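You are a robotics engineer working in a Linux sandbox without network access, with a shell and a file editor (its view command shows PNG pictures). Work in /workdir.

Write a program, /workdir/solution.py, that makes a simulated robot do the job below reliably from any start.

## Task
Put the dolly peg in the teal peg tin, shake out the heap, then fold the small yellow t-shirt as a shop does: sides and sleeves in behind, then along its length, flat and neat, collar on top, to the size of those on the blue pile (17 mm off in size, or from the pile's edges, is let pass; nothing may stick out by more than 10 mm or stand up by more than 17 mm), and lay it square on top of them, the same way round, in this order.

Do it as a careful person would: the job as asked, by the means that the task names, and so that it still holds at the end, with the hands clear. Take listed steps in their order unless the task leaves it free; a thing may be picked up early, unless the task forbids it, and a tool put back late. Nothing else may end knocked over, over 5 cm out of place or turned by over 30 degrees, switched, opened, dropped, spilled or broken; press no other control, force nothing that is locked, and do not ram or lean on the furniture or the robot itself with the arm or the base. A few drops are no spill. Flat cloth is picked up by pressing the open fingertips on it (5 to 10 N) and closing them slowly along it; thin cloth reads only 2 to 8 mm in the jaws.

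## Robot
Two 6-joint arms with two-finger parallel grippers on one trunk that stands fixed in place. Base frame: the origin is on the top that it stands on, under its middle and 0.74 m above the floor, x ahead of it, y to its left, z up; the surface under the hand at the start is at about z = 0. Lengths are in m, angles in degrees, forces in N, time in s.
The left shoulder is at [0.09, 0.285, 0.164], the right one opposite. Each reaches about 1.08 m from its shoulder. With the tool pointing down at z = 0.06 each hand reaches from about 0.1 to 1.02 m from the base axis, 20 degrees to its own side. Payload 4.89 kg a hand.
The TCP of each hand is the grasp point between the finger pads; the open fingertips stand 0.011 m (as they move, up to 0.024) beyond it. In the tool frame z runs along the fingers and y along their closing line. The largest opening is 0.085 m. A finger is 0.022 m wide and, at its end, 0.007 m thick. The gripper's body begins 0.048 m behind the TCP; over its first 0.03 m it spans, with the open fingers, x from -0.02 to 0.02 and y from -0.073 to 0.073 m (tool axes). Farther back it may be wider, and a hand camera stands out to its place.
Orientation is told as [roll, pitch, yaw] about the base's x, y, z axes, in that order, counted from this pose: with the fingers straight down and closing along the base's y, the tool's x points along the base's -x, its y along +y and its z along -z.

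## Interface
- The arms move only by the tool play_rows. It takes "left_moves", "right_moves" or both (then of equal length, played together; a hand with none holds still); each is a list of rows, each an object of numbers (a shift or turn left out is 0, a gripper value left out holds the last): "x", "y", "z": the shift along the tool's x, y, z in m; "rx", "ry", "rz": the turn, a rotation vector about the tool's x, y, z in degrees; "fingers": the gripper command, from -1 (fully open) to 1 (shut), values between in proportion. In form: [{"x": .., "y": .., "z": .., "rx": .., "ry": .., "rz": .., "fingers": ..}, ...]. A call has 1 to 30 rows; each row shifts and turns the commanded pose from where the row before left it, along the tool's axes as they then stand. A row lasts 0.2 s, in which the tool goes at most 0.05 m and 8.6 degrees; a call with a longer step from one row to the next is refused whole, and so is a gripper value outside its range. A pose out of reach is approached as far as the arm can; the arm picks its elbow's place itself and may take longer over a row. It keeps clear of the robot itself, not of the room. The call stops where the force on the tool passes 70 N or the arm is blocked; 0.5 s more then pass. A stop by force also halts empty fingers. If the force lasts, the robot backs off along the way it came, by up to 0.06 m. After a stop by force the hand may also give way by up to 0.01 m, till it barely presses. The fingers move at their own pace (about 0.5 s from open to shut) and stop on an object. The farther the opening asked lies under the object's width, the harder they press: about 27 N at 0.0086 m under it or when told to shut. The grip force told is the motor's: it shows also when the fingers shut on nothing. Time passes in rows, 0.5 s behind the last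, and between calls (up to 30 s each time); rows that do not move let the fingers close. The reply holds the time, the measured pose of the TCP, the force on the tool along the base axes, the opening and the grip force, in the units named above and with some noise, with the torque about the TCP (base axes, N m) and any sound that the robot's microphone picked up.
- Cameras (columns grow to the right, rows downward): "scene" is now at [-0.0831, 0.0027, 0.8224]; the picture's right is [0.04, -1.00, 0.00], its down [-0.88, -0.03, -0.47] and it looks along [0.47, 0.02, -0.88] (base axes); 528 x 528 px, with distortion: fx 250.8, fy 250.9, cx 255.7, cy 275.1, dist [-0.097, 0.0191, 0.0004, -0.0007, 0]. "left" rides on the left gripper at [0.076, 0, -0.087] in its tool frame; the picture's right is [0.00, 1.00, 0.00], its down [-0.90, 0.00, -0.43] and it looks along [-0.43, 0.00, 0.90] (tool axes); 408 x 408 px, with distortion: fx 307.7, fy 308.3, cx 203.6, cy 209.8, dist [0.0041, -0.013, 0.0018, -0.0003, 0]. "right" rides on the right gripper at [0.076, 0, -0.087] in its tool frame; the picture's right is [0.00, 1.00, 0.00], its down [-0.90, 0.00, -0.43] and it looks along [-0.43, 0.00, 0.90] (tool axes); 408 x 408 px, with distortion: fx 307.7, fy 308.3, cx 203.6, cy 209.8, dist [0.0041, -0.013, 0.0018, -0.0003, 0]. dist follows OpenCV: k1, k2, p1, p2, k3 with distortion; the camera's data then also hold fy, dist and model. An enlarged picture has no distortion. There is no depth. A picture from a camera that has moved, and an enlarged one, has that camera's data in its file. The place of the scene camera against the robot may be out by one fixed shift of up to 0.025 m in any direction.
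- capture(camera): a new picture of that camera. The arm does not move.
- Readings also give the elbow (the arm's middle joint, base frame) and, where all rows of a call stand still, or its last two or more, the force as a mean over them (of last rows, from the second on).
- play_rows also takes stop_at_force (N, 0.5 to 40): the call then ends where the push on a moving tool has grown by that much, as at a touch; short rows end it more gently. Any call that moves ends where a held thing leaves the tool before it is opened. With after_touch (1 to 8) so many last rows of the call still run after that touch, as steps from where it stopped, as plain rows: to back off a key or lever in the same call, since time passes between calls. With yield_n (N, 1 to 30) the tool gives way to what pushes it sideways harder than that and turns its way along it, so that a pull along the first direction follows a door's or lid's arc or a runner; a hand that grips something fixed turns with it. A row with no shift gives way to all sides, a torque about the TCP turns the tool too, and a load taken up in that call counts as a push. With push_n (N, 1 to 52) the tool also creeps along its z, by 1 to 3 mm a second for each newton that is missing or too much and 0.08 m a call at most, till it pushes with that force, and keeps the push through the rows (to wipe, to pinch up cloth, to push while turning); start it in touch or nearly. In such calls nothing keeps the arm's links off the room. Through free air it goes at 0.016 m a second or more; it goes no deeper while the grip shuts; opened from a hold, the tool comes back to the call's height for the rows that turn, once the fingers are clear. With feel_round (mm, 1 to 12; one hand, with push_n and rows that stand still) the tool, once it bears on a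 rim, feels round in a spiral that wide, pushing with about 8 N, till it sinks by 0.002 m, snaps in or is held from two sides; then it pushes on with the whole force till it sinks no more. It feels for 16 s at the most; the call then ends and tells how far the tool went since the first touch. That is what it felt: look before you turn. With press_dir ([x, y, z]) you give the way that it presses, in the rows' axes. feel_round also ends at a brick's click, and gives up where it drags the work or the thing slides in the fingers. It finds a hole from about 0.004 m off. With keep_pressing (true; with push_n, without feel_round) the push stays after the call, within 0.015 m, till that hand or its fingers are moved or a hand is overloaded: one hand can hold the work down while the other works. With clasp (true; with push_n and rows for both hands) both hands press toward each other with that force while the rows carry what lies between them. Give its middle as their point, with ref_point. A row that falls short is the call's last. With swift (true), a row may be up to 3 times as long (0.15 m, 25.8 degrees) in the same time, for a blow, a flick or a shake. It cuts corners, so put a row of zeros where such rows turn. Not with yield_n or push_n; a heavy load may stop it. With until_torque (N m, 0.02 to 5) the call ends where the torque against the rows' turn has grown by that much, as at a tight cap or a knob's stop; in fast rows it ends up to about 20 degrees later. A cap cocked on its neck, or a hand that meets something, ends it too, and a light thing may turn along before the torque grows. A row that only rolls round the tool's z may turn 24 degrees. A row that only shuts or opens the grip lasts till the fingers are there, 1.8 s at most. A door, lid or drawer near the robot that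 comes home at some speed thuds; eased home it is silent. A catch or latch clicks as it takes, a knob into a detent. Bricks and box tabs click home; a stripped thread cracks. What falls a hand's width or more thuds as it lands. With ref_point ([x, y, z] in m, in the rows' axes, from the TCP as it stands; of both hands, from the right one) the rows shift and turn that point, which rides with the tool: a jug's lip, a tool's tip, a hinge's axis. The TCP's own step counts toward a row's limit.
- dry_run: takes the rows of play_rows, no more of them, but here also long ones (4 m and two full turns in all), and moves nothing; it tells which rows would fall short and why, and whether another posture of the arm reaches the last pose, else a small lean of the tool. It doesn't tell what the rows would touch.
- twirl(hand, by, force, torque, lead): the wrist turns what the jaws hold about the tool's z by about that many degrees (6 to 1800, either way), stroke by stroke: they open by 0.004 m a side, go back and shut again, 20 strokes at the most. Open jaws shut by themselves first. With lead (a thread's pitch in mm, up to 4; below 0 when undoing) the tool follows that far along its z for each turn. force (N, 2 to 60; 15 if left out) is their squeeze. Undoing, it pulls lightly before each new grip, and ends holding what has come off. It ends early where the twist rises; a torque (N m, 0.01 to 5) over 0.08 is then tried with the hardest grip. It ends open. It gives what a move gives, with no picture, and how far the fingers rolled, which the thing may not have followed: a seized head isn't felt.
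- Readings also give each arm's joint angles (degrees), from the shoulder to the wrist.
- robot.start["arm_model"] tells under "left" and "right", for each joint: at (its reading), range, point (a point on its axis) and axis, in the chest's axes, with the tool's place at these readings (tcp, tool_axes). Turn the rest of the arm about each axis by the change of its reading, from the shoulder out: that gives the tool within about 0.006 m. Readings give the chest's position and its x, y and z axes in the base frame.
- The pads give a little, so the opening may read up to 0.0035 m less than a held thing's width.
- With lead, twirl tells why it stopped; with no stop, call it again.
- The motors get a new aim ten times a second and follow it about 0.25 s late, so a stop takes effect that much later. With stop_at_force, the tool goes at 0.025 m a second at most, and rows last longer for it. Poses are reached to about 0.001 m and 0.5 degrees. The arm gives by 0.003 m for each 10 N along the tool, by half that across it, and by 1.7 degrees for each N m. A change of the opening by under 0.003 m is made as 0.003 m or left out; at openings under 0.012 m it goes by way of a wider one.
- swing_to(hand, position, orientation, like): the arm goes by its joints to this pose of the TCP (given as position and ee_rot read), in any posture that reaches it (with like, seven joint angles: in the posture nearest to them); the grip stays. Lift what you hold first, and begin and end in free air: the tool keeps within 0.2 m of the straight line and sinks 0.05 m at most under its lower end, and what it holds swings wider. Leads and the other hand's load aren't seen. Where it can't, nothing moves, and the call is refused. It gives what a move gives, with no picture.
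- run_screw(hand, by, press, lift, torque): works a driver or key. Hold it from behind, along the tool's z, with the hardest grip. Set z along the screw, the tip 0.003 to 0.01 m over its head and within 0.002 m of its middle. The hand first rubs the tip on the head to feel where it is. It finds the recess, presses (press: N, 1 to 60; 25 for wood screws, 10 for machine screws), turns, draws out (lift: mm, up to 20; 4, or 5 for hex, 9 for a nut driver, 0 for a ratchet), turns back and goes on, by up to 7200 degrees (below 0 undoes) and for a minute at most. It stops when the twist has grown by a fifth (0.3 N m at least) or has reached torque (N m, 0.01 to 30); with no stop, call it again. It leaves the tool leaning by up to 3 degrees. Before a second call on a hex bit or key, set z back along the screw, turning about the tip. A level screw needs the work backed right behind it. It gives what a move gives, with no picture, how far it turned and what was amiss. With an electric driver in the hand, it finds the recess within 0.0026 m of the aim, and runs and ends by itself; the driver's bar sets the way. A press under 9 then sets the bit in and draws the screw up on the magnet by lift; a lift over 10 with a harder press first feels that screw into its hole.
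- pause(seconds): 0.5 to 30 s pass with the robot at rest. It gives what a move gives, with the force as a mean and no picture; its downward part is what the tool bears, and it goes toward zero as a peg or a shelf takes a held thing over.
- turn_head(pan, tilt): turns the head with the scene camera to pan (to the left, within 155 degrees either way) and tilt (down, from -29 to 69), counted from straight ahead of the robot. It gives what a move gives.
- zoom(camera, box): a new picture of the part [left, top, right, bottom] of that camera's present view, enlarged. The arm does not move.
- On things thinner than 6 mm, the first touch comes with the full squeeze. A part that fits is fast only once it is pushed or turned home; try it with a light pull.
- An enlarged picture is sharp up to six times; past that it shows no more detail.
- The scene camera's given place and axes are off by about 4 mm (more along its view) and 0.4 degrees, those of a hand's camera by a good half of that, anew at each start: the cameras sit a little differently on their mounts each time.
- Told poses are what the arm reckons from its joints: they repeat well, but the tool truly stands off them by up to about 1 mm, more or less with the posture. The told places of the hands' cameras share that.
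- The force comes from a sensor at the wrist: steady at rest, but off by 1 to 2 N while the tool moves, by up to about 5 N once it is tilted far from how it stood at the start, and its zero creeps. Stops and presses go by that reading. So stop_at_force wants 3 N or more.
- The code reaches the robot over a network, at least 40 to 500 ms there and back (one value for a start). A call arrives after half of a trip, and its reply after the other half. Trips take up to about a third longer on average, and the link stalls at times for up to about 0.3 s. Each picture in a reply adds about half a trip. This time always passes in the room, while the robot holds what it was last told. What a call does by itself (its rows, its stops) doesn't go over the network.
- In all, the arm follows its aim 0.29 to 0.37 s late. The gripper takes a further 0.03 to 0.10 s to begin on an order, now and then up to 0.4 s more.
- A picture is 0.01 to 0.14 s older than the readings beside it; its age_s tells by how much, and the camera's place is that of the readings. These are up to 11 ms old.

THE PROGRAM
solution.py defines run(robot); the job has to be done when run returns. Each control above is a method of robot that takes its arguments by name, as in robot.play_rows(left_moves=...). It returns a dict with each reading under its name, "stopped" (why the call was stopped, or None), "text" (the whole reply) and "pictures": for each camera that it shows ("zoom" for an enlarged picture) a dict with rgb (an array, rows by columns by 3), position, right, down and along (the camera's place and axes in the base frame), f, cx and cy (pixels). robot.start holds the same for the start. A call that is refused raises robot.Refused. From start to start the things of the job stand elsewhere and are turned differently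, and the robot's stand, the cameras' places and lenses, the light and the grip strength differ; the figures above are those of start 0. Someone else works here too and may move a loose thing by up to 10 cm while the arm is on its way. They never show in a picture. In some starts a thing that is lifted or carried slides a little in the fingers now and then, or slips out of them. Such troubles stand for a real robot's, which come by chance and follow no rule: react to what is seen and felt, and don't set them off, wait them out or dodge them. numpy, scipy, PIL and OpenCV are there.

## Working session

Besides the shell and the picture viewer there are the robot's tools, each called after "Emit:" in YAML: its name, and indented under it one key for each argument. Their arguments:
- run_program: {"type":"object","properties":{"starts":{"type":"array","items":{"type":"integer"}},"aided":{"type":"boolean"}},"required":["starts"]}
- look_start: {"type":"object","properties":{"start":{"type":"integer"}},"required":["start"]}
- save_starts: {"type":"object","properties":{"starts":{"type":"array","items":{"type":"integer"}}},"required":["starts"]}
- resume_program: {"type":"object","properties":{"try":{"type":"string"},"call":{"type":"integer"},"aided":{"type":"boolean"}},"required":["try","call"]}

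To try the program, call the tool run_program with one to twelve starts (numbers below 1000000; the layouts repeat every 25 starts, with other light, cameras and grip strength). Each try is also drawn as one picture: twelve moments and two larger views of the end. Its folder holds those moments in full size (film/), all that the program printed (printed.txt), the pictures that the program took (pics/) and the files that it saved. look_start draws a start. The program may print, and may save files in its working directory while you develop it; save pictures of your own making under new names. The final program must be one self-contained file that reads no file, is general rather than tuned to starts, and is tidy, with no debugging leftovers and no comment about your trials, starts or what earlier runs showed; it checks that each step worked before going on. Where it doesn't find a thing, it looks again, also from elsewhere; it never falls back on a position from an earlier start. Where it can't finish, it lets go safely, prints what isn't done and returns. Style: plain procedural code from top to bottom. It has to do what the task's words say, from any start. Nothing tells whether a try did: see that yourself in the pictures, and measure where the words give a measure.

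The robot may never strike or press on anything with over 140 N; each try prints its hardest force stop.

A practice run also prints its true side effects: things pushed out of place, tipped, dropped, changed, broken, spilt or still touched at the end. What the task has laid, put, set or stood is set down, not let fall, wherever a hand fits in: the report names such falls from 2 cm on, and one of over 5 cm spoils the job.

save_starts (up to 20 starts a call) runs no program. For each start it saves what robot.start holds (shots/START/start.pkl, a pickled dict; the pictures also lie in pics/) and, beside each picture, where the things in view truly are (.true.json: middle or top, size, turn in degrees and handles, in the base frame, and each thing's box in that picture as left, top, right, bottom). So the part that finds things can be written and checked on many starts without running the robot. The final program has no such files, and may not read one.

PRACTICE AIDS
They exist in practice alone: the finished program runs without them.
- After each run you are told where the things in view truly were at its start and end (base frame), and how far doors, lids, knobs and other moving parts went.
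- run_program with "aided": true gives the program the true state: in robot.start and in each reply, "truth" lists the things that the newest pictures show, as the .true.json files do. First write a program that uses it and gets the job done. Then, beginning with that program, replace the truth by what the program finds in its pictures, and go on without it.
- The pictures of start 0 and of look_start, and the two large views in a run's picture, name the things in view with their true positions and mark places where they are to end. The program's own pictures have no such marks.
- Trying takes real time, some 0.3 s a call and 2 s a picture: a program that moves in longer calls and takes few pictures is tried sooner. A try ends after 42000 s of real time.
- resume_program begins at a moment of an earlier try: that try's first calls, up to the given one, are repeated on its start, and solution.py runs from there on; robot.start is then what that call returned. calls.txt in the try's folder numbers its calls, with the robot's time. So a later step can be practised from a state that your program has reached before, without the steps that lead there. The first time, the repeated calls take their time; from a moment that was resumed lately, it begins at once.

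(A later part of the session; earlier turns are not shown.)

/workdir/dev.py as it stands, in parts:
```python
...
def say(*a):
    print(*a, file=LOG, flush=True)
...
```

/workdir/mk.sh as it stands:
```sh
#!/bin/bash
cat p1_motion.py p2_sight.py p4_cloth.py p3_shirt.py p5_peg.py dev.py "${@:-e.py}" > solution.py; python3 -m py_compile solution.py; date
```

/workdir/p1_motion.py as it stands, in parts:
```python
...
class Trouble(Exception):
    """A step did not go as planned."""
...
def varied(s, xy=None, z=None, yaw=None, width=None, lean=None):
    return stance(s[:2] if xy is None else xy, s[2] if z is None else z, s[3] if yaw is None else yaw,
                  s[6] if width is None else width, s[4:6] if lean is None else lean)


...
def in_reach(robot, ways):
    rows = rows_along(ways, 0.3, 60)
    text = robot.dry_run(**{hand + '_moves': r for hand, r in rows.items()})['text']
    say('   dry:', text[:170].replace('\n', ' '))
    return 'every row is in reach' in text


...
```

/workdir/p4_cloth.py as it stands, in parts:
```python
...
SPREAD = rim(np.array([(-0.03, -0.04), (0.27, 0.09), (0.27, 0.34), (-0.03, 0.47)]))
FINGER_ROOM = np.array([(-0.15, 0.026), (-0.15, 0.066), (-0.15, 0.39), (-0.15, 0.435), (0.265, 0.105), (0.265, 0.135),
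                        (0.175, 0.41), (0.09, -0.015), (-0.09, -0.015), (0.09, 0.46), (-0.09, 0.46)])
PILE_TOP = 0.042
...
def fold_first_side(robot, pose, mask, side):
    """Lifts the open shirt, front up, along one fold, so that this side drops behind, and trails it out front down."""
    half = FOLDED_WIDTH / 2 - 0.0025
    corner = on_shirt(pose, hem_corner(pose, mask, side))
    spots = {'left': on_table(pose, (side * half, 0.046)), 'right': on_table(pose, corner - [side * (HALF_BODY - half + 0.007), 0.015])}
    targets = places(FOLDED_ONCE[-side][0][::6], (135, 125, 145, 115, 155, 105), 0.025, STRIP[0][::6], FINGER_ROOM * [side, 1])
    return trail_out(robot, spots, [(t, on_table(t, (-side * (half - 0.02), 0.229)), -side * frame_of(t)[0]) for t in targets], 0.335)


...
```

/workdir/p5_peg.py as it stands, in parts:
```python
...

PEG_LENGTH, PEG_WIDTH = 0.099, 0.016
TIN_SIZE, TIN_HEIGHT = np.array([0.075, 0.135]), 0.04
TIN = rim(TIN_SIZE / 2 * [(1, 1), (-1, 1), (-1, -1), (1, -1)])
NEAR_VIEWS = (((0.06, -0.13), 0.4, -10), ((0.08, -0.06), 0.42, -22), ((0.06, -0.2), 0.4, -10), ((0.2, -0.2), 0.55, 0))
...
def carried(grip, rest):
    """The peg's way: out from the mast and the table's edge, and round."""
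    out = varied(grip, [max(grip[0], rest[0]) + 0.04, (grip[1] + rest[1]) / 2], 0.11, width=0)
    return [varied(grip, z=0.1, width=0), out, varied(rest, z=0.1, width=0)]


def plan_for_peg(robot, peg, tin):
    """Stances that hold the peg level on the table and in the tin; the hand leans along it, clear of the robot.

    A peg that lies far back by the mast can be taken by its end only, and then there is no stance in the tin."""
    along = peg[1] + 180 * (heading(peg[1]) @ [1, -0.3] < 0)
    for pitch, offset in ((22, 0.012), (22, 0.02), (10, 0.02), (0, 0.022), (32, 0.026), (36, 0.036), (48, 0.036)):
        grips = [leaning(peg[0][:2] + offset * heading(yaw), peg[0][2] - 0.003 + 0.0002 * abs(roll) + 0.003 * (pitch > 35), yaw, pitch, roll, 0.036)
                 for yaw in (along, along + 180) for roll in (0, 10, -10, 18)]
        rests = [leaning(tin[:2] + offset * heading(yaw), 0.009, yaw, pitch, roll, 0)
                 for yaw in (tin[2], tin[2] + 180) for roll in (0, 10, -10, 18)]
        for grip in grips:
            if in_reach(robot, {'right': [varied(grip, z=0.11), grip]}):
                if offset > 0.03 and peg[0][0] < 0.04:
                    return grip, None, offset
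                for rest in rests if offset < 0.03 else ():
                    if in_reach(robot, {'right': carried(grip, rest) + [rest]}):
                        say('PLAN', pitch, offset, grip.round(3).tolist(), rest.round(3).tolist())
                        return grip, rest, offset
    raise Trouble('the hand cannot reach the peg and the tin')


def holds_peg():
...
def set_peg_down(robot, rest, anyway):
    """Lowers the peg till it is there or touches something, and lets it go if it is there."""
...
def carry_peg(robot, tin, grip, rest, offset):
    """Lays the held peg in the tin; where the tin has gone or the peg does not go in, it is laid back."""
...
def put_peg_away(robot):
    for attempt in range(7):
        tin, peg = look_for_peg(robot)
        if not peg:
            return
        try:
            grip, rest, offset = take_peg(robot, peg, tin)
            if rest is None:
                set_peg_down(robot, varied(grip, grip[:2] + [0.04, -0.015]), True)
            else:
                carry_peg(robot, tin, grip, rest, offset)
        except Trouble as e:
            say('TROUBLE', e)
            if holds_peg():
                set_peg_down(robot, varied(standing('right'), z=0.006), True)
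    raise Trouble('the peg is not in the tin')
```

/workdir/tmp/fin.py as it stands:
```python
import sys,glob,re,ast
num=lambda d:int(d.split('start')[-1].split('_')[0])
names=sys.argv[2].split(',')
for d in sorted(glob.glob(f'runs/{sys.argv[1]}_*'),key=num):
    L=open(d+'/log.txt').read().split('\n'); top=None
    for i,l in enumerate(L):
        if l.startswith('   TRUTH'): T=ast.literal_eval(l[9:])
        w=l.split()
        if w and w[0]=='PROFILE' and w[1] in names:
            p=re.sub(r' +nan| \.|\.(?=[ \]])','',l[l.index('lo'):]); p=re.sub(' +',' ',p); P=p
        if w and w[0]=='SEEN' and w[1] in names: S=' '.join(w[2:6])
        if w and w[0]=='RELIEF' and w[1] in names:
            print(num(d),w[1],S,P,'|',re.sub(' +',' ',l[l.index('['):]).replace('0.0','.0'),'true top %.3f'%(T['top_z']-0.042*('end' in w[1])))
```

```bash
cd /workdir && for k in 14 17 22 21 18 20 16 3 7 9 11 24; do echo "== $k: $(grep -c '^RES.*ok' runs/028_start$k/log.txt) ok"; grep '^RES' runs/028_start$k/log.txt | grep -E 'FAIL|after ([3-9]|[1-9][0-9])' | cut -c1-130; done; echo; grep -h '^PEG' runs/028_start{20,17,14,3}/log.txt | cut -c1-80
```

```text
== 14: 26 ok
RES open [ 0.71  0.12 18.  ] 1 0 FAIL 0 the hands cannot reach all the way with the shirt
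RES open [ 0.71  0.12 18.  ] 1 1 FAIL 0 the hands cannot reach all the way with the shirt
== 17: 26 ok
RES open [ 0.7  0.1 18. ] 1 0 FAIL 0 the hands cannot reach all the way with the shirt
RES open [ 0.7  0.1 18. ] 1 1 FAIL 0 the hands cannot reach all the way with the shirt
RES pat ok after 3 [0.29, -0.12]
== 22: 28 ok
RES pat ok after 4 [0.3, -0.16]
== 21: 26 ok
RES open [ 0.71  0.1  18.  ] 1 0 FAIL 0 the hands cannot reach all the way with the shirt
RES open [ 0.71  0.1  18.  ] 1 1 FAIL 0 the hands cannot reach all the way with the shirt
RES   hem ok after 11 [0.22, 0.13]
RES pat ok after 3 [0.3, -0.13]
== 18: 28 ok
RES pat ok after 4 [0.3, -0.16]
== 20: 26 ok
RES open [ 0.71  0.13 18.  ] 1 0 FAIL 0 the hands cannot reach all the way with the shirt
RES open [ 0.71  0.13 18.  ] 1 1 FAIL 0 the hands cannot reach all the way with the shirt
== 16: 26 ok
RES open [ 0.72  0.14 18.  ] 1 0 FAIL 0 the hands cannot reach all the way with the shirt
RES open [ 0.72  0.14 18.  ] 1 1 FAIL 0 the hands cannot reach all the way with the shirt
RES   pile ok after 4 [0.37, -0.27]
== 3: 28 ok
RES pat ok after 3 [0.31, -0.14]
== 7: 28 ok
RES pat ok after 3 [0.3, -0.13]
== 9: 26 ok
RES open [ 0.72  0.13 18.  ] 1 0 FAIL 0 the hands cannot reach all the way with the shirt
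RES open [ 0.72  0.13 18.  ] 1 1 FAIL 0 the hands cannot reach all the way with the shirt
== 11: 28 ok
RES pat ok after 3 [0.29, -0.12]
== 24: 28 ok

PEG -0.035 -0.065 -40 offset 0.036 lean [-33.  17.] True
PEG -0.035 -0.08 -40 FAIL
PEG -0.035 -0.1 -40 offset 0.02 lean [-8.  6.] False
PEG -0.035 -0.125 -40 offset 0.012 lean [23. -7.] False
PEG -0.016 -0.065 -40 offset 0.036 lean [-33.  17.] True
PEG -0.016 -0.08 -40 offset 0.02 lean [-23.   7.] False
PEG -0.016 -0.1 -40 offset 0.02 lean [-8.  6.] False
PEG -0.016 -0.125 -40 offset 0.012 lean [23. -7.] False
PEG 0.0 -0.065 -40 offset 0.02 lean [-17.  14.] False
PEG 0.0 -0.08 -40 offset 0.012 lean [-23.   7.] False
PEG 0.0 -0.1 -40 offset 0.02 lean [-8.  6.] False
PEG 0.0 -0.125 -40 offset 0.012 lean [23. -7.] False
PEG -0.035 -0.065 -20 FAIL
PEG -0.035 -0.08 -20 FAIL
PEG -0.035 -0.1 -20 offset 0.012 lean [24.  1.] False
PEG -0.035 -0.125 -20 offset 0.012 lean [-21.   8.] False
PEG -0.016 -0.065 -20 FAIL
PEG -0.016 -0.08 -20 offset 0.036 lean [-34.  12.] True
PEG -0.016 -0.1 -20 offset 0.012 lean [-21.   8.] False
PEG -0.016 -0.125 -20 offset 0.012 lean [-21.   8.] False
PEG 0.0 -0.065 -20 offset 0.036 lean [-34.  12.] True
PEG 0.0 -0.08 -20 offset 0.026 lean [-30.  11.] False
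PEG 0.0 -0.1 -20 offset 0.012 lean [-21.   8.] False
PEG 0.0 -0.125 -20 offset 0.012 lean [-21.   8.] False
PEG -0.035 -0.065 0 FAIL
PEG -0.035 -0.08 0 offset 0.012 lean [22. 10.] False
PEG -0.035 -0.1 0 offset 0.012 lean [22. -0.] False
PEG -0.035 -0.125 0 offset 0.012 lean [-22.  -0.] False
PEG -0.016 -0.065 0 FAIL
PEG -0.016 -0.08 0 offset 0.036 lean [36.  9.] False
PEG -0.016 -0.1 0 offset 0.012 lean [22. -0.] False
PEG -0.016 -0.125 0 offset 0.012 lean [-22.  -0.] False
PEG 0.0 -0.065 0 FAIL
PEG 0.0 -0.08 0 offset 0.036 lean [-49.  14.] True
PEG 0.0 -0.1 0 offset 0.02 lean [-22.  10.] False
PEG 0.0 -0.125 0 offset 0.012 lean [-22.  -0.] False
PEG -0.035 -0.065 12 offset 0.026 lean [30. 15.] False
PEG -0.035 -0.08 12 offset 0.012 lean [20. 14.] False
PEG -0.035 -0.1 12 offset 0.012 lean [22.  5.] False
PEG -0.035 -0.125 12 offset 0.012 lean [-22.  -5.] False
PEG -0.016 -0.065 12 offset 0.036 lean [34. 16.] False
PEG -0.016 -0.08 12 offset 0.02 lean [20. 14.] False
PEG -0.016 -0.1 12 offset 0.012 lean [22.  5.] False
PEG -0.016 -0.125 12 offset 0.012 lean [-22.  -5.] False
PEG 0.0 -0.065 12 offset 0.036 lean [46. 17.] False
PEG 0.0 -0.08 12 offset 0.036 lean [35.  7.] False
PEG 0.0 -0.1 12 offset 0.012 lean [22.  5.] False
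PEG 0.0 -0.125 12 offset 0.012 lean [-22.  -5.] False
```

```bash
cd /workdir && for k in 14 17 22 21 18 20 16 3 7 9 11 24; do echo "== $k"; python3 - $k <<'E'
import sys,re
last=None;out=[]
for l in open(f'runs/028_start{sys.argv[1]}/log.txt'):
    if l.startswith('   clear'): last=[round(1000*float(x)) for x in re.findall(r'\(([-\d.e]+)\)',l)]
    if l.startswith('RES') and ('first' in l or 'second' in l):
        out.append(re.sub(r' +',' ',l[4:l.index(']')+1])+' clear %s'%last)
print('; '.join(out))
E
done
```

```text
== 14
first [ 0.46 0.22 100. ] clear [39, 66];  second [ 0.37 0.2 115. ] clear [61, 22];  second [ 0.34 0.21 125. ] clear [29, 63]; first [ 0.4 0.23 110. ] clear [38, 119];  second [ 0.27 0.14 135. ] clear [8, 195];  second [ 0.32 0.19 125. ] clear [28, 193]
== 17
first [ 0.4 0.2 110. ] clear [18, 91];  second [ 0.32 0.19 125. ] clear [34, 51];  second [ 0.36 0.19 115. ] clear [61, 22]; first [ 0.4 0.2 110. ] clear [26, 83];  second [ 0.3 0.17 125. ] clear [30, 180];  second [ 0.33 0.19 115. ] clear [67, 155]
== 22
first [ 0.4 0.21 110. ] clear [30, 85];  second [ 0.31 0.17 135. ] clear [18, 100];  second [ 0.33 0.2 125. ] clear [79, 45]; first [ 0.4 0.21 110. ] clear [65, 127];  second [ 0.28 0.15 135. ] clear [6, 208];  second [ 0.33 0.2 125. ] clear [26, 195]
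== 21
first [ 0.46 0.21 100. ] clear [19, 83];  second [ 0.32 0.18 125. ] clear [29, 56];  second [ 0.23 0.21 145. ] clear [20, 120]; first [ 0.4 0.21 110. ] clear [54, 117];  second [ 0.26 0.14 135. ] clear [14, 188];  second [ 0.32 0.19 125. ] clear [38, 188]
== 18
first [ 0.4 0.2 110. ] clear [33, 89];  second [ 0.31 0.17 135. ] clear [17, 107];  second [ 0.33 0.2 125. ] clear [76, 58]; first [ 0.4 0.2 110. ] clear [87, 146];  second [ 0.29 0.16 135. ] clear [19, 220];  second [ 0.33 0.2 125. ] clear [59, 196]
== 20
first [ 0.46 0.25 100. ] clear [37, 73];  second [ 0.33 0.19 125. ] clear [36, 51];  second [ 0.37 0.2 115. ] clear [76, 14]; first [ 0.4 0.23 110. ] clear [56, 141];  second [ 0.29 0.16 135. ] clear [20, 216];  second [ 0.32 0.19 125. ] clear [63, 182]
== 16
first [ 0.4 0.25 110. ] clear [44, 88];  second [ 0.33 0.2 125. ] clear [32, 56];  second [ 0.37 0.23 115. ] clear [91, 17]; first [ 0.4 0.25 110. ] clear [40, 148];  second [ 0.3 0.17 135. ] clear [41, 221];  second [ 0.33 0.2 125. ] clear [85, 193]
== 3
first [ 0.4 0.22 110. ] clear [39, 90];  second [ 0.32 0.19 135. ] clear [3, 125];  second [ 0.33 0.2 125. ] clear [52, 63]; first [ 0.4 0.22 110. ] clear [78, 150];  second [ 0.29 0.16 135. ] clear [37, 218];  second [ 0.33 0.2 125. ] clear [82, 194]
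== 7
first [ 0.4 0.23 110. ] clear [47, 89];  second [ 0.31 0.19 135. ] clear [6, 109];  second [ 0.33 0.2 125. ] clear [52, 45]; first [ 0.4 0.23 110. ] clear [63, 145];  second [ 0.3 0.17 135. ] clear [15, 222];  second [ 0.33 0.2 125. ] clear [55, 194]
== 9
first [ 0.47 0.22 100. ] clear [23, 73];  second [ 0.32 0.21 125. ] clear [37, 44];  second [ 0.37 0.22 115. ] clear [72, 13]; first [ 0.41 0.23 110. ] clear [39, 131];  second [ 0.28 0.15 135. ] clear [16, 213];  second [ 0.33 0.2 125. ] clear [59, 199]
== 11
first [ 0.41 0.22 110. ] clear [29, 80];  second [ 0.32 0.2 135. ] clear [9, 107];  second [ 0.33 0.2 125. ] clear [51, 44]; first [ 0.41 0.22 110. ] clear [56, 125];  second [ 0.29 0.16 135. ] clear [6, 213];  second [ 0.33 0.2 125. ] clear [33, 195]
== 24
first [ 0.4 0.24 110. ] clear [33, 80];  second [ 0.33 0.2 125. ] clear [44, 57];  second [ 0.32 0.19 135. ] clear [3, 115]; first [ 0.4 0.24 110. ] clear [46, 145];  second [ 0.29 0.16 135. ] clear [48, 212];  second [ 0.33 0.2 125. ] clear [88, 188]
```

```bash
cd /workdir && python3 - <<'E'
def sub(f,a,b,n=1):
    s=open(f).read(); assert s.count(a)>=1,(f,a); assert n==0 or s.count(a)==n,(f,a,s.count(a)); open(f,'w').write(s.replace(a,b))
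sub('p4_cloth.py',"(135, 125, 145, 115, 155, 105), 0.025","(125, 135, 115, 145, 105, 155), 0.025")
sub('ghost.py',"(135, 125, 145, 115, 155, 105), 0.025","(125, 135, 115, 145, 105, 155), 0.025")
sub('p4_cloth.py',"""[(-0.15, 0.026), (-0.15, 0.066), (-0.15, 0.39), (-0.15, 0.435), (0.265, 0.105), (0.265, 0.135),
                        (0.175, 0.41),""","""[(-0.15, 0.026), (-0.15, 0.066), (-0.145, 0.125), (-0.15, 0.39), (-0.15, 0.435), (0.29, 0.105), (0.29, 0.135),
                        (0.19, 0.41),""")
f='p5_peg.py'
sub(f,'''    A peg that lies far back by the mast can be taken by its end only, and then there is no stance in the tin."""''','''    A peg that lies far back by the mast can be taken by its end only, and is just drawn out from there."""''')
s=open(f).read()
a,b=s.index("        for grip in grips:\n"),s.index("    raise Trouble('the hand cannot reach the peg")
s=s[:a]+'''        for grip in grips:
            if in_reach(robot, {'right': [varied(grip, z=0.11), grip]}):
                if offset < PEG_END:
                    ways = [carried(grip, rest) + [rest] for rest in rests]
                else:
                    ways = [[varied(grip, grip[:2] + shift, z) for z in (0.07, grip[2])] for shift in ((0.04, -0.015), (0.01, -0.025)) if peg[0][0] < 0.04]
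                for way in ways:
                    if in_reach(robot, {'right': way}):
                        say('PLAN', pitch, offset, grip.round(3).tolist(), way[-1].round(3).tolist())
                        return grip, way[-1], offset
'''+s[b:]
s=s.replace("(36, 0.036), (48, 0.036)","(36, PEG_END), (48, PEG_END)").replace("PEG_LENGTH, PEG_WIDTH = 0.099, 0.016\n","PEG_LENGTH, PEG_WIDTH = 0.099, 0.016\nPEG_END = 0.036         # from its middle to where its end is gripped\n")
s=s.replace('''            if rest is None:
                set_peg_down(robot, varied(grip, grip[:2] + [0.04, -0.015]), True)
            else:
                carry_peg(robot, tin, grip, rest, offset)
''','''            if offset < PEG_END:
                carry_peg(robot, tin, grip, rest, offset)
            else:
                set_peg_down(robot, rest, True)
''')
open(f,'w').write(s)
E
./mk.sh e.py; python3 tmp/t.py 0 2>/dev/null | grep -v ARMS; grep -E '^places' log.txt | tail -1 | cut -c1-200; mkdir -p old/v29 && cp p*.py e.py dev.py old/v29/
```

```text
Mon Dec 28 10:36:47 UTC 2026
0 226.60000000000002 1
places [(np.float64(0.009), [0.34, 0.19, 125.0]), (np.float64(-0.002), [0.3, 0.18, 135.0]), (np.float64(0.005), [0.4, 0.19, 115.0]), (np.float64(-0.004), [0.23, 0.18, 145.0]), (np.float64(-0.001), [0.
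```

Emit:
run_program:
  starts: [12,1,2,3,4,5,6,7,8,9,10,11]
  aided: true

```text
start 12: the program ran to its end; ended at 436 s after 199 calls; force stops 0; side effects: none; picture: runs/029_start12/film.png
truly, at the start (base frame, m): dolly peg middle [0.022, -0.1, 0.008], turned -19.0 degrees; tin top [0.024, -0.24, 0.004], turned -99.0 degrees; small yellow t-shirt middle [0.165, 0.209, 0.033], its own corners (two of the hem, then the upper outer ends) [[0.097, 0.209, 0.001], [0.156, 0.211, 0.001], [0.199, 0.11, 0.001], [0.11, 0.287, 0.001]], the middle of its top edge [0.254, 0.203, 0.008], 19% lying open; ironing basket middle [0.437, 0.431, 0.023], turned 3.0 degrees
truly, at the end (base frame, m): dolly peg middle [0.022, -0.24, 0.012], turned 81.0 degrees; tin top [0.024, -0.24, 0.004], turned -99.0 degrees; small yellow t-shirt middle [0.358, -0.195, 0.04], its own corners (two of the hem, then the upper outer ends) [[0.368, -0.185, 0.001], [0.375, -0.236, 0.004], [0.355, -0.151, 0.021], [0.384, -0.24, 0.035]], the middle of its top edge [0.389, -0.192, 0.002], 18% lying open; ironing basket middle [0.437, 0.431, 0.023], turned 3.0 degrees; folded blue t-shirt middle [0.222, -0.195, 0.031], turned -89.0 degrees; folded blue t-shirt middle [0.232, -0.191, 0.01], turned -92.0 degrees

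start 1: the program ran to its end; ended at 341 s after 135 calls; force stops 0; side effects: none; picture: runs/029_start1/film.png
truly, at the start (base frame, m): dolly peg middle [0.028, -0.093, 0.008], turned 12.0 degrees; tin top [0.023, -0.232, 0.004], turned -80.0 degrees; small yellow t-shirt middle [0.165, 0.209, 0.033], its own corners (two of the hem, then the upper outer ends) [[0.097, 0.209, 0.001], [0.156, 0.211, 0.001], [0.199, 0.11, 0.001], [0.11, 0.287, 0.001]], the middle of its top edge [0.254, 0.203, 0.008], 19% lying open; ironing basket middle [0.509, 0.389, 0.023], turned -11.0 degrees
truly, at the end (base frame, m): dolly peg middle [0.019, -0.234, 0.012], turned 99.0 degrees; tin top [0.023, -0.232, 0.004], turned -80.0 degrees; small yellow t-shirt middle [0.499, 0.035, 0.005], its own corners (two of the hem, then the upper outer ends) [[0.574, 0.077, 0.015], [0.649, -0.185, 0.024], [0.699, 0.139, 0.001], [0.223, 0.08, 0.007]], the middle of its top edge [0.452, 0.196, 0.004], 68% lying open; folded blue t-shirt middle [0.224, -0.223, 0.031], turned -83.0 degrees; folded blue t-shirt middle [0.236, -0.214, 0.01], turned -86.0 degrees
FAILED late

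start 2: the program ran to its end; ended at 324 s after 139 calls; force stops 0; side effects: ws tee is still touched; picture: runs/029_start2/film.png
truly, at the start (base frame, m): dolly peg middle [0.031, -0.093, 0.008], turned -26.0 degrees; tin top [0.007, -0.216, 0.004], turned -88.0 degrees; small yellow t-shirt middle [0.155, 0.191, 0.033], its own corners (two of the hem, then the upper outer ends) [[0.223, 0.191, 0.001], [0.164, 0.189, 0.001], [0.121, 0.29, 0.001], [0.21, 0.113, 0.001]], the middle of its top edge [0.066, 0.197, 0.008], 19% lying open; ironing basket middle [0.484, 0.385, 0.023], turned -13.0 degrees; folded blue t-shirt middle [0.216, -0.197, 0.031], turned -93.0 degrees; folded blue t-shirt middle [0.226, -0.196, 0.01], turned -95.0 degrees
truly, at the end (base frame, m): dolly peg middle [0.007, -0.217, 0.012], turned 92.0 degrees; tin top [0.007, -0.216, 0.004], turned -88.0 degrees; small yellow t-shirt middle [0.21, -0.195, 0.067], its own corners (two of the hem, then the upper outer ends) [[0.27, -0.159, 0.118], [0.266, -0.233, 0.094], [0.229, -0.161, 0.076], [0.237, -0.214, 0.051]], the middle of its top edge [0.251, -0.193, 0.117], 20% lying open; folded blue t-shirt middle [0.216, -0.197, 0.031], turned -93.0 degrees; folded blue t-shirt middle [0.226, -0.196, 0.01], turned -95.0 degrees; teal peg tin middle [0.007, -0.216, 0.02], turned -88.0 degrees
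FAILED the controller broke the call off; the robot may have moved

start 3: the program ran to its end; ended at 375 s after 174 calls; force stops 0; side effects: none; picture: runs/029_start3/film.png
truly, at the start (base frame, m): dolly peg middle [0.027, -0.102, 0.008], turned 1.0 degrees; tin top [0.022, -0.228, 0.004], turned -83.0 degrees; small yellow t-shirt middle [0.155, 0.191, 0.033], its own corners (two of the hem, then the upper outer ends) [[0.223, 0.191, 0.001], [0.164, 0.189, 0.001], [0.121, 0.29, 0.001], [0.21, 0.113, 0.001]], the middle of its top edge [0.066, 0.197, 0.008], 19% lying open; ironing basket middle [0.466, 0.421, 0.023], turned 1.0 degrees
truly, at the end (base frame, m): dolly peg middle [0.021, -0.233, 0.012], turned 97.0 degrees; tin top [0.022, -0.228, 0.004], turned -83.0 degrees; small yellow t-shirt middle [0.351, -0.221, 0.042], its own corners (two of the hem, then the upper outer ends) [[0.389, -0.208, 0.004], [0.376, -0.264, 0.015], [0.396, -0.179, 0.032], [0.351, -0.263, 0.043]], the middle of its top edge [0.373, -0.237, 0.002], 20% lying open; ironing basket middle [0.466, 0.421, 0.023], turned 1.0 degrees; folded blue t-shirt middle [0.222, -0.214, 0.031], turned -92.0 degrees; folded blue t-shirt middle [0.232, -0.212, 0.01], turned -94.0 degrees

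start 4: the program ran to its end; ended at 336 s after 152 calls; force stops 0; side effects: none; picture: runs/029_start4/film.png
truly, at the start (base frame, m): dolly peg middle [0.031, -0.103, 0.008], turned -40.0 degrees; tin top [0.012, -0.235, 0.004], turned -90.0 degrees; small yellow t-shirt middle [0.165, 0.209, 0.033], its own corners (two of the hem, then the upper outer ends) [[0.097, 0.209, 0.001], [0.156, 0.211, 0.001], [0.199, 0.11, 0.001], [0.11, 0.287, 0.001]], the middle of its top edge [0.254, 0.203, 0.008], 19% lying open; ironing basket middle [0.464, 0.404, 0.023], turned 2.0 degrees
truly, at the end (base frame, m): dolly peg middle [0.012, -0.24, 0.012], turned 90.0 degrees; tin top [0.012, -0.235, 0.004], turned -90.0 degrees; small yellow t-shirt middle [0.51, 0.012, 0.006], its own corners (two of the hem, then the upper outer ends) [[0.536, 0.2, 0.002], [0.241, 0.099, 0.002], [0.521, 0.171, 0.001], [0.729, -0.103, 0.005]], the middle of its top edge [0.638, -0.066, 0.002], 54% lying open; folded blue t-shirt middle [0.219, -0.237, 0.031], turned -95.0 degrees; folded blue t-shirt middle [0.229, -0.239, 0.01], turned -97.0 degrees
FAILED the hands cannot reach all the way to the pile
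FAILED late

start 5: the program ran to its end; ended at 427 s after 199 calls; force stops 0; side effects: none; picture: runs/029_start5/film.png
truly, at the start (base frame, m): dolly peg middle [0.01, -0.095, 0.008], turned -20.0 degrees; tin top [0.003, -0.218, 0.004], turned -98.0 degrees; small yellow t-shirt middle [0.165, 0.209, 0.033], its own corners (two of the hem, then the upper outer ends) [[0.097, 0.209, 0.001], [0.156, 0.211, 0.001], [0.199, 0.11, 0.001], [0.11, 0.287, 0.001]], the middle of its top edge [0.254, 0.203, 0.008], 19% lying open; ironing basket middle [0.537, 0.415, 0.023], turned 10.0 degrees; folded blue t-shirt middle [0.225, -0.229, 0.031], turned -88.0 degrees; folded blue t-shirt middle [0.235, -0.225, 0.01], turned -91.0 degrees
truly, at the end (base frame, m): dolly peg middle [0.005, -0.222, 0.012], turned 82.0 degrees; tin top [0.003, -0.218, 0.004], turned -98.0 degrees; small yellow t-shirt middle [0.506, -0.005, 0.02], its own corners (two of the hem, then the upper outer ends) [[0.408, -0.089, 0.005], [0.497, -0.155, 0.02], [0.541, -0.121, 0.011], [0.515, -0.021, 0.001]], the middle of its top edge [0.594, -0.04, 0.017], 29% lying open; ironing basket middle [0.537, 0.415, 0.023], turned 10.0 degrees; folded blue t-shirt middle [0.225, -0.229, 0.031], turned -88.0 degrees; folded blue t-shirt middle [0.235, -0.225, 0.01], turned -91.0 degrees

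start 6: the program ran to its end; ended at 346 s after 175 calls; force stops 0; side effects: none; picture: runs/029_start6/film.png
truly, at the start (base frame, m): dolly peg middle [0.034, -0.078, 0.008], turned -6.0 degrees; tin top [0.005, -0.207, 0.004], turned -97.0 degrees; small yellow t-shirt middle [0.155, 0.191, 0.033], its own corners (two of the hem, then the upper outer ends) [[0.223, 0.191, 0.001], [0.164, 0.189, 0.001], [0.121, 0.29, 0.001], [0.21, 0.113, 0.001]], the middle of its top edge [0.066, 0.197, 0.008], 19% lying open; ironing basket middle [0.491, 0.396, 0.023], turned -5.0 degrees; folded blue t-shirt middle [0.221, -0.206, 0.031], turned -89.0 degrees
truly, at the end (base frame, m): dolly peg middle [-0.001, -0.209, 0.012], turned 83.0 degrees; tin top [0.005, -0.207, 0.004], turned -97.0 degrees; small yellow t-shirt middle [0.353, -0.203, 0.041], its own corners (two of the hem, then the upper outer ends) [[0.371, -0.17, 0.004], [0.368, -0.217, 0.006], [0.4, -0.165, 0.03], [0.351, -0.238, 0.039]], the middle of its top edge [0.368, -0.205, 0.002], 19% lying open; ironing basket middle [0.491, 0.396, 0.023], turned -5.0 degrees; folded blue t-shirt middle [0.221, -0.206, 0.031], turned -89.0 degrees; folded blue t-shirt middle [0.231, -0.202, 0.01], turned -91.0 degrees

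start 7: the program ran to its end; ended at 389 s after 164 calls; force stops 0; side effects: none; picture: runs/029_start7/film.png
truly, at the start (base frame, m): dolly peg middle [0.014, -0.091, 0.008], turned -9.0 degrees; tin top [0.021, -0.218, 0.004], turned -89.0 degrees; small yellow t-shirt middle [0.155, 0.191, 0.033], its own corners (two of the hem, then the upper outer ends) [[0.223, 0.191, 0.001], [0.164, 0.189, 0.001], [0.121, 0.29, 0.001], [0.21, 0.113, 0.001]], the middle of its top edge [0.066, 0.197, 0.008], 19% lying open; ironing basket middle [0.51, 0.43, 0.023], turned -4.0 degrees; folded blue t-shirt middle [0.222, -0.212, 0.031], turned -86.0 degrees; folded blue t-shirt middle [0.234, -0.205, 0.01], turned -88.0 degrees
truly, at the end (base frame, m): dolly peg middle [0.019, -0.22, 0.012], turned 91.0 degrees; tin top [0.021, -0.218, 0.004], turned -89.0 degrees; small yellow t-shirt middle [0.327, -0.215, 0.047], its own corners (two of the hem, then the upper outer ends) [[0.375, -0.199, 0.001], [0.365, -0.258, 0.001], [0.365, -0.179, 0.033], [0.322, -0.233, 0.055]], the middle of its top edge [0.397, -0.248, 0.007], 21% lying open; ironing basket middle [0.51, 0.43, 0.023], turned -4.0 degrees; folded blue t-shirt middle [0.222, -0.212, 0.031], turned -86.0 degrees; folded blue t-shirt middle [0.234, -0.205, 0.01], turned -88.0 degrees

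start 8: the program ran to its end; ended at 370 s after 181 calls; force stops 0; side effects: none; picture: runs/029_start8/film.png
truly, at the start (base frame, m): dolly peg middle [0.016, -0.097, 0.008], turned -32.0 degrees; tin top [0.015, -0.228, 0.004], turned -108.0 degrees; small yellow t-shirt middle [0.155, 0.191, 0.033], its own corners (two of the hem, then the upper outer ends) [[0.223, 0.191, 0.001], [0.164, 0.189, 0.001], [0.121, 0.29, 0.001], [0.21, 0.113, 0.001]], the middle of its top edge [0.066, 0.197, 0.008], 19% lying open; ironing basket middle [0.474, 0.381, 0.023], turned -13.0 degrees; folded blue t-shirt middle [0.221, -0.219, 0.031], turned -92.0 degrees; folded blue t-shirt middle [0.232, -0.218, 0.01], turned -94.0 degrees
truly, at the end (base frame, m): dolly peg middle [0.013, -0.229, 0.012], turned 72.0 degrees; tin top [0.015, -0.228, 0.004], turned -108.0 degrees; small yellow t-shirt middle [0.368, -0.219, 0.038], its own corners (two of the hem, then the upper outer ends) [[0.384, -0.196, 0.006], [0.366, -0.228, 0.001], [0.398, -0.172, 0.021], [0.37, -0.259, 0.039]], the middle of its top edge [0.384, -0.236, 0.001], 15% lying open; folded blue t-shirt middle [0.221, -0.219, 0.031], turned -92.0 degrees; folded blue t-shirt middle [0.232, -0.218, 0.01], turned -94.0 degrees; teal peg tin middle [0.015, -0.228, 0.02], turned -108.0 degrees; ironing basket middle [0.474, 0.381, 0.023], turned -13.0 degrees
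FAILED a pose was out of reach

start 9: the program ran to its end; ended at 452 s after 197 calls; force stops 0; side effects: none; picture: runs/029_start9/film.png
truly, at the start (base frame, m): dolly peg middle [0.018, -0.101, 0.008], turned -33.0 degrees; tin top [0.006, -0.23, 0.004], turned -81.0 degrees; small yellow t-shirt middle [0.165, 0.209, 0.033], its own corners (two of the hem, then the upper outer ends) [[0.097, 0.209, 0.001], [0.156, 0.211, 0.001], [0.199, 0.11, 0.001], [0.11, 0.287, 0.001]], the middle of its top edge [0.254, 0.203, 0.008], 19% lying open; ironing basket middle [0.475, 0.408, 0.023], turned -9.0 degrees; folded blue t-shirt middle [0.222, -0.18, 0.031], turned -86.0 degrees; folded blue t-shirt middle [0.234, -0.174, 0.01], turned -89.0 degrees
truly, at the end (base frame, m): dolly peg middle [0.007, -0.235, 0.012], turned 98.0 degrees; tin top [0.006, -0.23, 0.004], turned -81.0 degrees; small yellow t-shirt middle [0.362, -0.167, 0.039], its own corners (two of the hem, then the upper outer ends) [[0.385, -0.137, 0.005], [0.385, -0.19, 0.003], [0.394, -0.116, 0.034], [0.367, -0.207, 0.022]], the middle of its top edge [0.38, -0.177, 0.002], 17% lying open; ironing basket middle [0.475, 0.408, 0.023], turned -9.0 degrees; folded blue t-shirt middle [0.222, -0.18, 0.031], turned -86.0 degrees; folded blue t-shirt middle [0.234, -0.174, 0.01], turned -89.0 degrees

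start 10: the program ran to its end; ended at 383 s after 192 calls; force stops 0; side effects: none; picture: runs/029_start10/film.png
truly, at the start (base frame, m): dolly peg middle [0.035, -0.089, 0.008], turned -26.0 degrees; tin top [0.027, -0.243, 0.004], turned -89.0 degrees; small yellow t-shirt middle [0.155, 0.191, 0.033], its own corners (two of the hem, then the upper outer ends) [[0.223, 0.191, 0.001], [0.164, 0.189, 0.001], [0.121, 0.29, 0.001], [0.21, 0.113, 0.001]], the middle of its top edge [0.066, 0.197, 0.008], 19% lying open; ironing basket middle [0.488, 0.42, 0.023], turned 2.0 degrees; folded blue t-shirt middle [0.219, -0.235, 0.031], turned -88.0 degrees; folded blue t-shirt middle [0.229, -0.231, 0.01], turned -91.0 degrees
truly, at the end (base frame, m): dolly peg middle [0.023, -0.249, 0.012], turned 91.0 degrees; tin top [0.027, -0.243, 0.004], turned -89.0 degrees; small yellow t-shirt middle [0.35, -0.234, 0.042], its own corners (two of the hem, then the upper outer ends) [[0.373, -0.205, 0.005], [0.381, -0.269, 0.003], [0.386, -0.183, 0.034], [0.36, -0.273, 0.027]], the middle of its top edge [0.371, -0.242, 0.001], 19% lying open; ironing basket middle [0.488, 0.42, 0.023], turned 2.0 degrees; folded blue t-shirt middle [0.219, -0.235, 0.031], turned -88.0 degrees; folded blue t-shirt middle [0.229, -0.231, 0.01], turned -91.0 degrees

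start 11: the program ran to its end; ended at 343 s after 173 calls; force stops 0; side effects: none; picture: runs/029_start11/film.png
truly, at the start (base frame, m): dolly peg middle [0.028, -0.091, 0.008], turned -29.0 degrees; tin top [0.032, -0.237, 0.004], turned -86.0 degrees; small yellow t-shirt middle [0.155, 0.191, 0.033], its own corners (two of the hem, then the upper outer ends) [[0.223, 0.191, 0.001], [0.164, 0.189, 0.001], [0.121, 0.29, 0.001], [0.21, 0.113, 0.001]], the middle of its top edge [0.066, 0.197, 0.008], 19% lying open; ironing basket middle [0.522, 0.419, 0.023], turned -8.0 degrees; folded blue t-shirt middle [0.223, -0.207, 0.031], turned -80.0 degrees; folded blue t-shirt middle [0.234, -0.195, 0.01], turned -83.0 degrees
truly, at the end (base frame, m): dolly peg middle [0.027, -0.239, 0.012], turned 94.0 degrees; tin top [0.032, -0.237, 0.004], turned -86.0 degrees; small yellow t-shirt middle [0.349, -0.188, 0.042], its own corners (two of the hem, then the upper outer ends) [[0.354, -0.146, 0.002], [0.374, -0.206, 0.001], [0.359, -0.14, 0.02], [0.354, -0.227, 0.036]], the middle of its top edge [0.378, -0.189, 0.002], 17% lying open; ironing basket middle [0.522, 0.419, 0.023], turned -8.0 degrees; folded blue t-shirt middle [0.223, -0.207, 0.031], turned -80.0 degrees; folded blue t-shirt middle [0.234, -0.195, 0.01], turned -83.0 degrees
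```

```bash
cd /workdir; python3 tmp/fin.py 029 end,enda,endb,endc | cut -c1-190; for k in 12 1 2 3 4 5 6 7 8 9 10 11; do echo $k $(grep -m1 more runs/029_start$k/log.txt) $(grep -E '^(== |TROUBLE|FAILED)' runs/029_start$k/log.txt | cut -c1-42 | sed 's/== //; s/\[.*//' | tr '\n' ','); done
```

```text
3 end score 0.74 misfit 0.036 lo [-95 -92 -94 -93 -14] hi [ 91 97 100 98 92] v -8.0 201.0 | [.015 .025 .036 .038 .07 ] known 0.74 true top 0.039
3 enda score 0.70 misfit 0.032 lo [-97 -92 -93 -91 -33] hi [ 91 97 100 98 92] v -10.0 205.0 | [.016 .024 .034 .036 .037] known 0.75 true top 0.037
3 endb score 0.70 misfit 0.031 lo [-95 -92 -93 -91 -33] hi [ 91 99 101 99 92] v -10.0 204.0 | [.015 .022 .031 .057 .07 ] known 0.75 true top 0.033
3 endc score 0.48 misfit 0.123 lo [-73 23] hi [94 76] v -56.0 87.0 | [.018 .029 .036 .038 .049] known 0.61 true top 0.042
5 end score 0.63 misfit 0.027 lo [-87 -84 -88 -91 -87] hi [89 90 92 90 87] v 4.0 204.0 | [.014 .023 .034 .07 .07 ] known 0.74 true top 0.040
5 endc score 0.47 misfit 0.176 lo [-90] hi [95] v -55.0 62.0 | [.002 .021 .028 .031 .032] known 0.57 true top 0.038
5 endb score 0.46 misfit 0.162 lo [-89] hi [92] v -55.0 63.0 | [-.002 .019 .023 .024 .024] known 0.57 true top 0.029
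5 enda score 0.46 misfit 0.155 lo [-88] hi [92] v -55.0 65.0 | [-.002 .017 .021 .022 .022] known 0.58 true top 0.027
6 end score 0.75 misfit 0.029 lo [-100 -96 -98 -99 -89] hi [91 89 90 88 88] v -1.0 210.0 | [.019 .03 .042 .044 .07 ] known 0.72 true top 0.042
6 enda score 0.71 misfit 0.024 lo [-101 -96 -96 -97 -93] hi [91 89 90 89 85] v -2.0 213.0 | [.018 .027 .038 .067 .07 ] known 0.74 true top 0.039
6 endb score 0.72 misfit 0.021 lo [-101 -96 -96 -96 -96] hi [91 89 90 88 87] v -2.0 213.0 | [.017 .025 .031 .069 .07 ] known 0.74 true top 0.032
6 endc score 0.49 misfit 0.165 lo [-91 59] hi [82 69] v -55.0 78.0 | [.023 .029 .035 .04 .07 ] known 0.54 true top 0.040
7 end score 0.76 misfit 0.035 lo [-85 -87 -88 -86 -76] hi [ 96 98 101 106 100] v -3.0 201.0 | [.01 .02 .038 .04 .041] known 0.74 true top 0.045
7 endb score 0.78 misfit 0.031 lo [-86 -87 -87 -85 -79] hi [ 94 97 101 104 103] v -4.0 206.0 | [.01 .017 .025 .027 .029] known 0.75 true top 0.033
7 endb score 0.76 misfit 0.027 lo [-89 -90 -88 -86 -81] hi [ 94 98 101 104 103] v -4.0 207.0 | [.01 .017 .024 .025 .026] known 0.75 true top 0.031
7 endc score 0.51 misfit 0.106 lo [-98 -21] hi [104 88] v -58.0 106.0 | [.006 .033 .048 .052 .07 ] known 0.58 true top 0.058
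8 end score 0.65 misfit 0.056 lo [-88 -90 -93 -94] hi [92 91 91 92] v 8.0 192.0 | [.02 .036 .048 .049 .07 ] known 0.70 true top 0.052
8 endc score 0.47 misfit 0.182 lo [nan] hi [nan] v -58.0 33.0 | [.018 .027 .038 .041 .069] known 0.43 true top 0.045
8 endb score 0.45 misfit 0.187 lo [nan] hi [nan] v -58.0 35.0 | [.017 .023 .028 .03 .032] known 0.46 true top 0.033
9 end score 0.67 misfit 0.055 lo [-93 -85 -89 -90 -26] hi [94 94 95 95 87] v 6.0 198.0 | [.015 .029 .044 .046 .047] known 0.70 true top 0.045
9 enda score 0.68 misfit 0.040 lo [-93 -83 -89 -88 -60] hi [95 94 95 94 89] v 6.0 203.0 | [.015 .028 .038 .04 .04 ] known 0.72 true top 0.040
9 endb score 0.75 misfit 0.039 lo [-93 -89 -87 -88 -65] hi [95 94 95 92 89] v 6.0 204.0 | [.014 .025 .033 .034 .035] known 0.74 true top 0.035
9 endc score 0.45 misfit 0.169 lo [-78] hi [64] v -55.0 49.0 | [.023 .03 .036 .07 .07 ] known 0.51 true top 0.037
10 end score 0.75 misfit 0.038 lo [-96 -91 -91 -87 -82] hi [96 95 98 97 95] v 8.0 204.0 | [.022 .033 .042 .054 .07 ] known 0.73 true top 0.055
10 endb score 0.75 misfit 0.037 lo [-97 -93 -91 -87 -84] hi [95 95 98 97 93] v 5.0 206.0 | [.022 .028 .036 .044 .07 ] known 0.74 true top 0.043
10 endb score 0.75 misfit 0.038 lo [-97 -94 -91 -87 -84] hi [93 95 98 97 93] v 4.0 206.0 | [.019 .026 .032 .039 .07 ] known 0.74 true top 0.039
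10 endc score 0.47 misfit 0.172 lo [-90] hi [99] v -56.0 64.0 | [.026 .035 .045 .047 .048] known 0.54 true top 0.046
11 end score 0.74 misfit 0.025 lo [-94 -94 -94 -94 -9] hi [ 97 99 101 102 99] v -14.0 208.0 | [.021 .032 .053 .055 .056] known 0.75 true top 0.047
11 endc score 0.46 misfit 0.129 lo [-43] hi [92] v -64.0 67.0 | [.002 .046 .059 .065 .068] known 0.54 true top 0.061
11 endb score 0.47 misfit 0.122 lo [-64 63] hi [91 74] v -63.0 77.0 | [.009 .035 .045 .049 .051] known 0.54 true top 0.045
11 enda score 0.47 misfit 0.117 lo [-70 54] hi [91 78] v -63.0 79.0 | [.011 .035 .045 .048 .048] known 0.54 true top 0.041
12 end score 0.71 misfit 0.032 lo [-100 -93 -95 -93 -89] hi [89 89 93 94 68] v -2.0 203.0 | [.016 .033 .044 .045 .07 ] known 0.73 true top 0.043
12 enda score 0.73 misfit 0.031 lo [-100 -94 -95 -92 -86] hi [89 87 90 93 86] v -0.0 206.0 | [.016 .03 .041 .043 .07 ] known 0.74 true top 0.040
12 endb score 0.74 misfit 0.030 lo [-100 -96 -95 -90 -88] hi [89 89 90 93 88] v 1.0 207.0 | [.016 .027 .036 .037 .07 ] known 0.74 true top 0.035
12 endc score 0.49 misfit 0.124 lo [-83] hi [85] v -55.0 58.0 | [.02 .031 .042 .046 .046] known 0.52 true top 0.043
12 {'more': 0.016, 'early': 0.012, 'cap': 330} hoist,spread,spread,spread,open,open,first -1,second,hem,pile ,done,
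1 {'more': 0.016, 'early': 0.012, 'cap': 330} hoist,spread,spread,spread,TROUBLE the hands cannot reach all the way,spread,spread,TROUBLE the hands cannot reach all the way,spread,spread,spread,TROUBLE the hands cannot reach all the way,spread,spread,FAILED late,
2 {'more': 0.026, 'early': 0.012, 'cap': 330} hoist,spread,spread,open,open,first 1,second,hem,pile ,FAILED the controller broke the call off; ,
3 {'more': 0.026, 'early': 0.012, 'cap': 330} hoist,spread,spread,open,open,first 1,second,hem,pile ,done,
4 {'more': 0.016, 'early': 0.022, 'cap': 330} hoist,spread,open,open,first -1,second,hem,pile ,FAILED the hands cannot reach all the way ,hoist,spread,FAILED late,
5 {'more': 0.016, 'early': 0.022, 'cap': 330} hoist,spread,spread,open,open,first -1,second,hem,pile ,done,pile ,
6 {'more': 0.026, 'early': 0.022, 'cap': 330} TROUBLE the peg is not in the fingers,hoist,spread,open,open,first 1,second,hem,pile ,done,
7 {'more': 0.026, 'early': 0.022, 'cap': 330} hoist,spread,open,open,first 1,second,hem,pile ,done,
8 {'more': 0.016, 'early': 0.012, 'cap': 330} hoist,spread,spread,open,open,first 1,second,hem,pile ,FAILED a pose was out of reach,
9 {'more': 0.016, 'early': 0.022, 'cap': 330} hoist,spread,open,spread,open,open,first 1,second,hem,pile ,done,
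10 {'more': 0.026, 'early': 0.012, 'cap': 330} TROUBLE the peg is not in the fingers,hoist,spread,open,TROUBLE the hands cannot reach all the way,spread,open,open,first 1,second,hem,pile ,done,
11 {'more': 0.026, 'early': 0.022, 'cap': 330} hoist,spread,open,open,first 1,second,hem,pile ,done,
```

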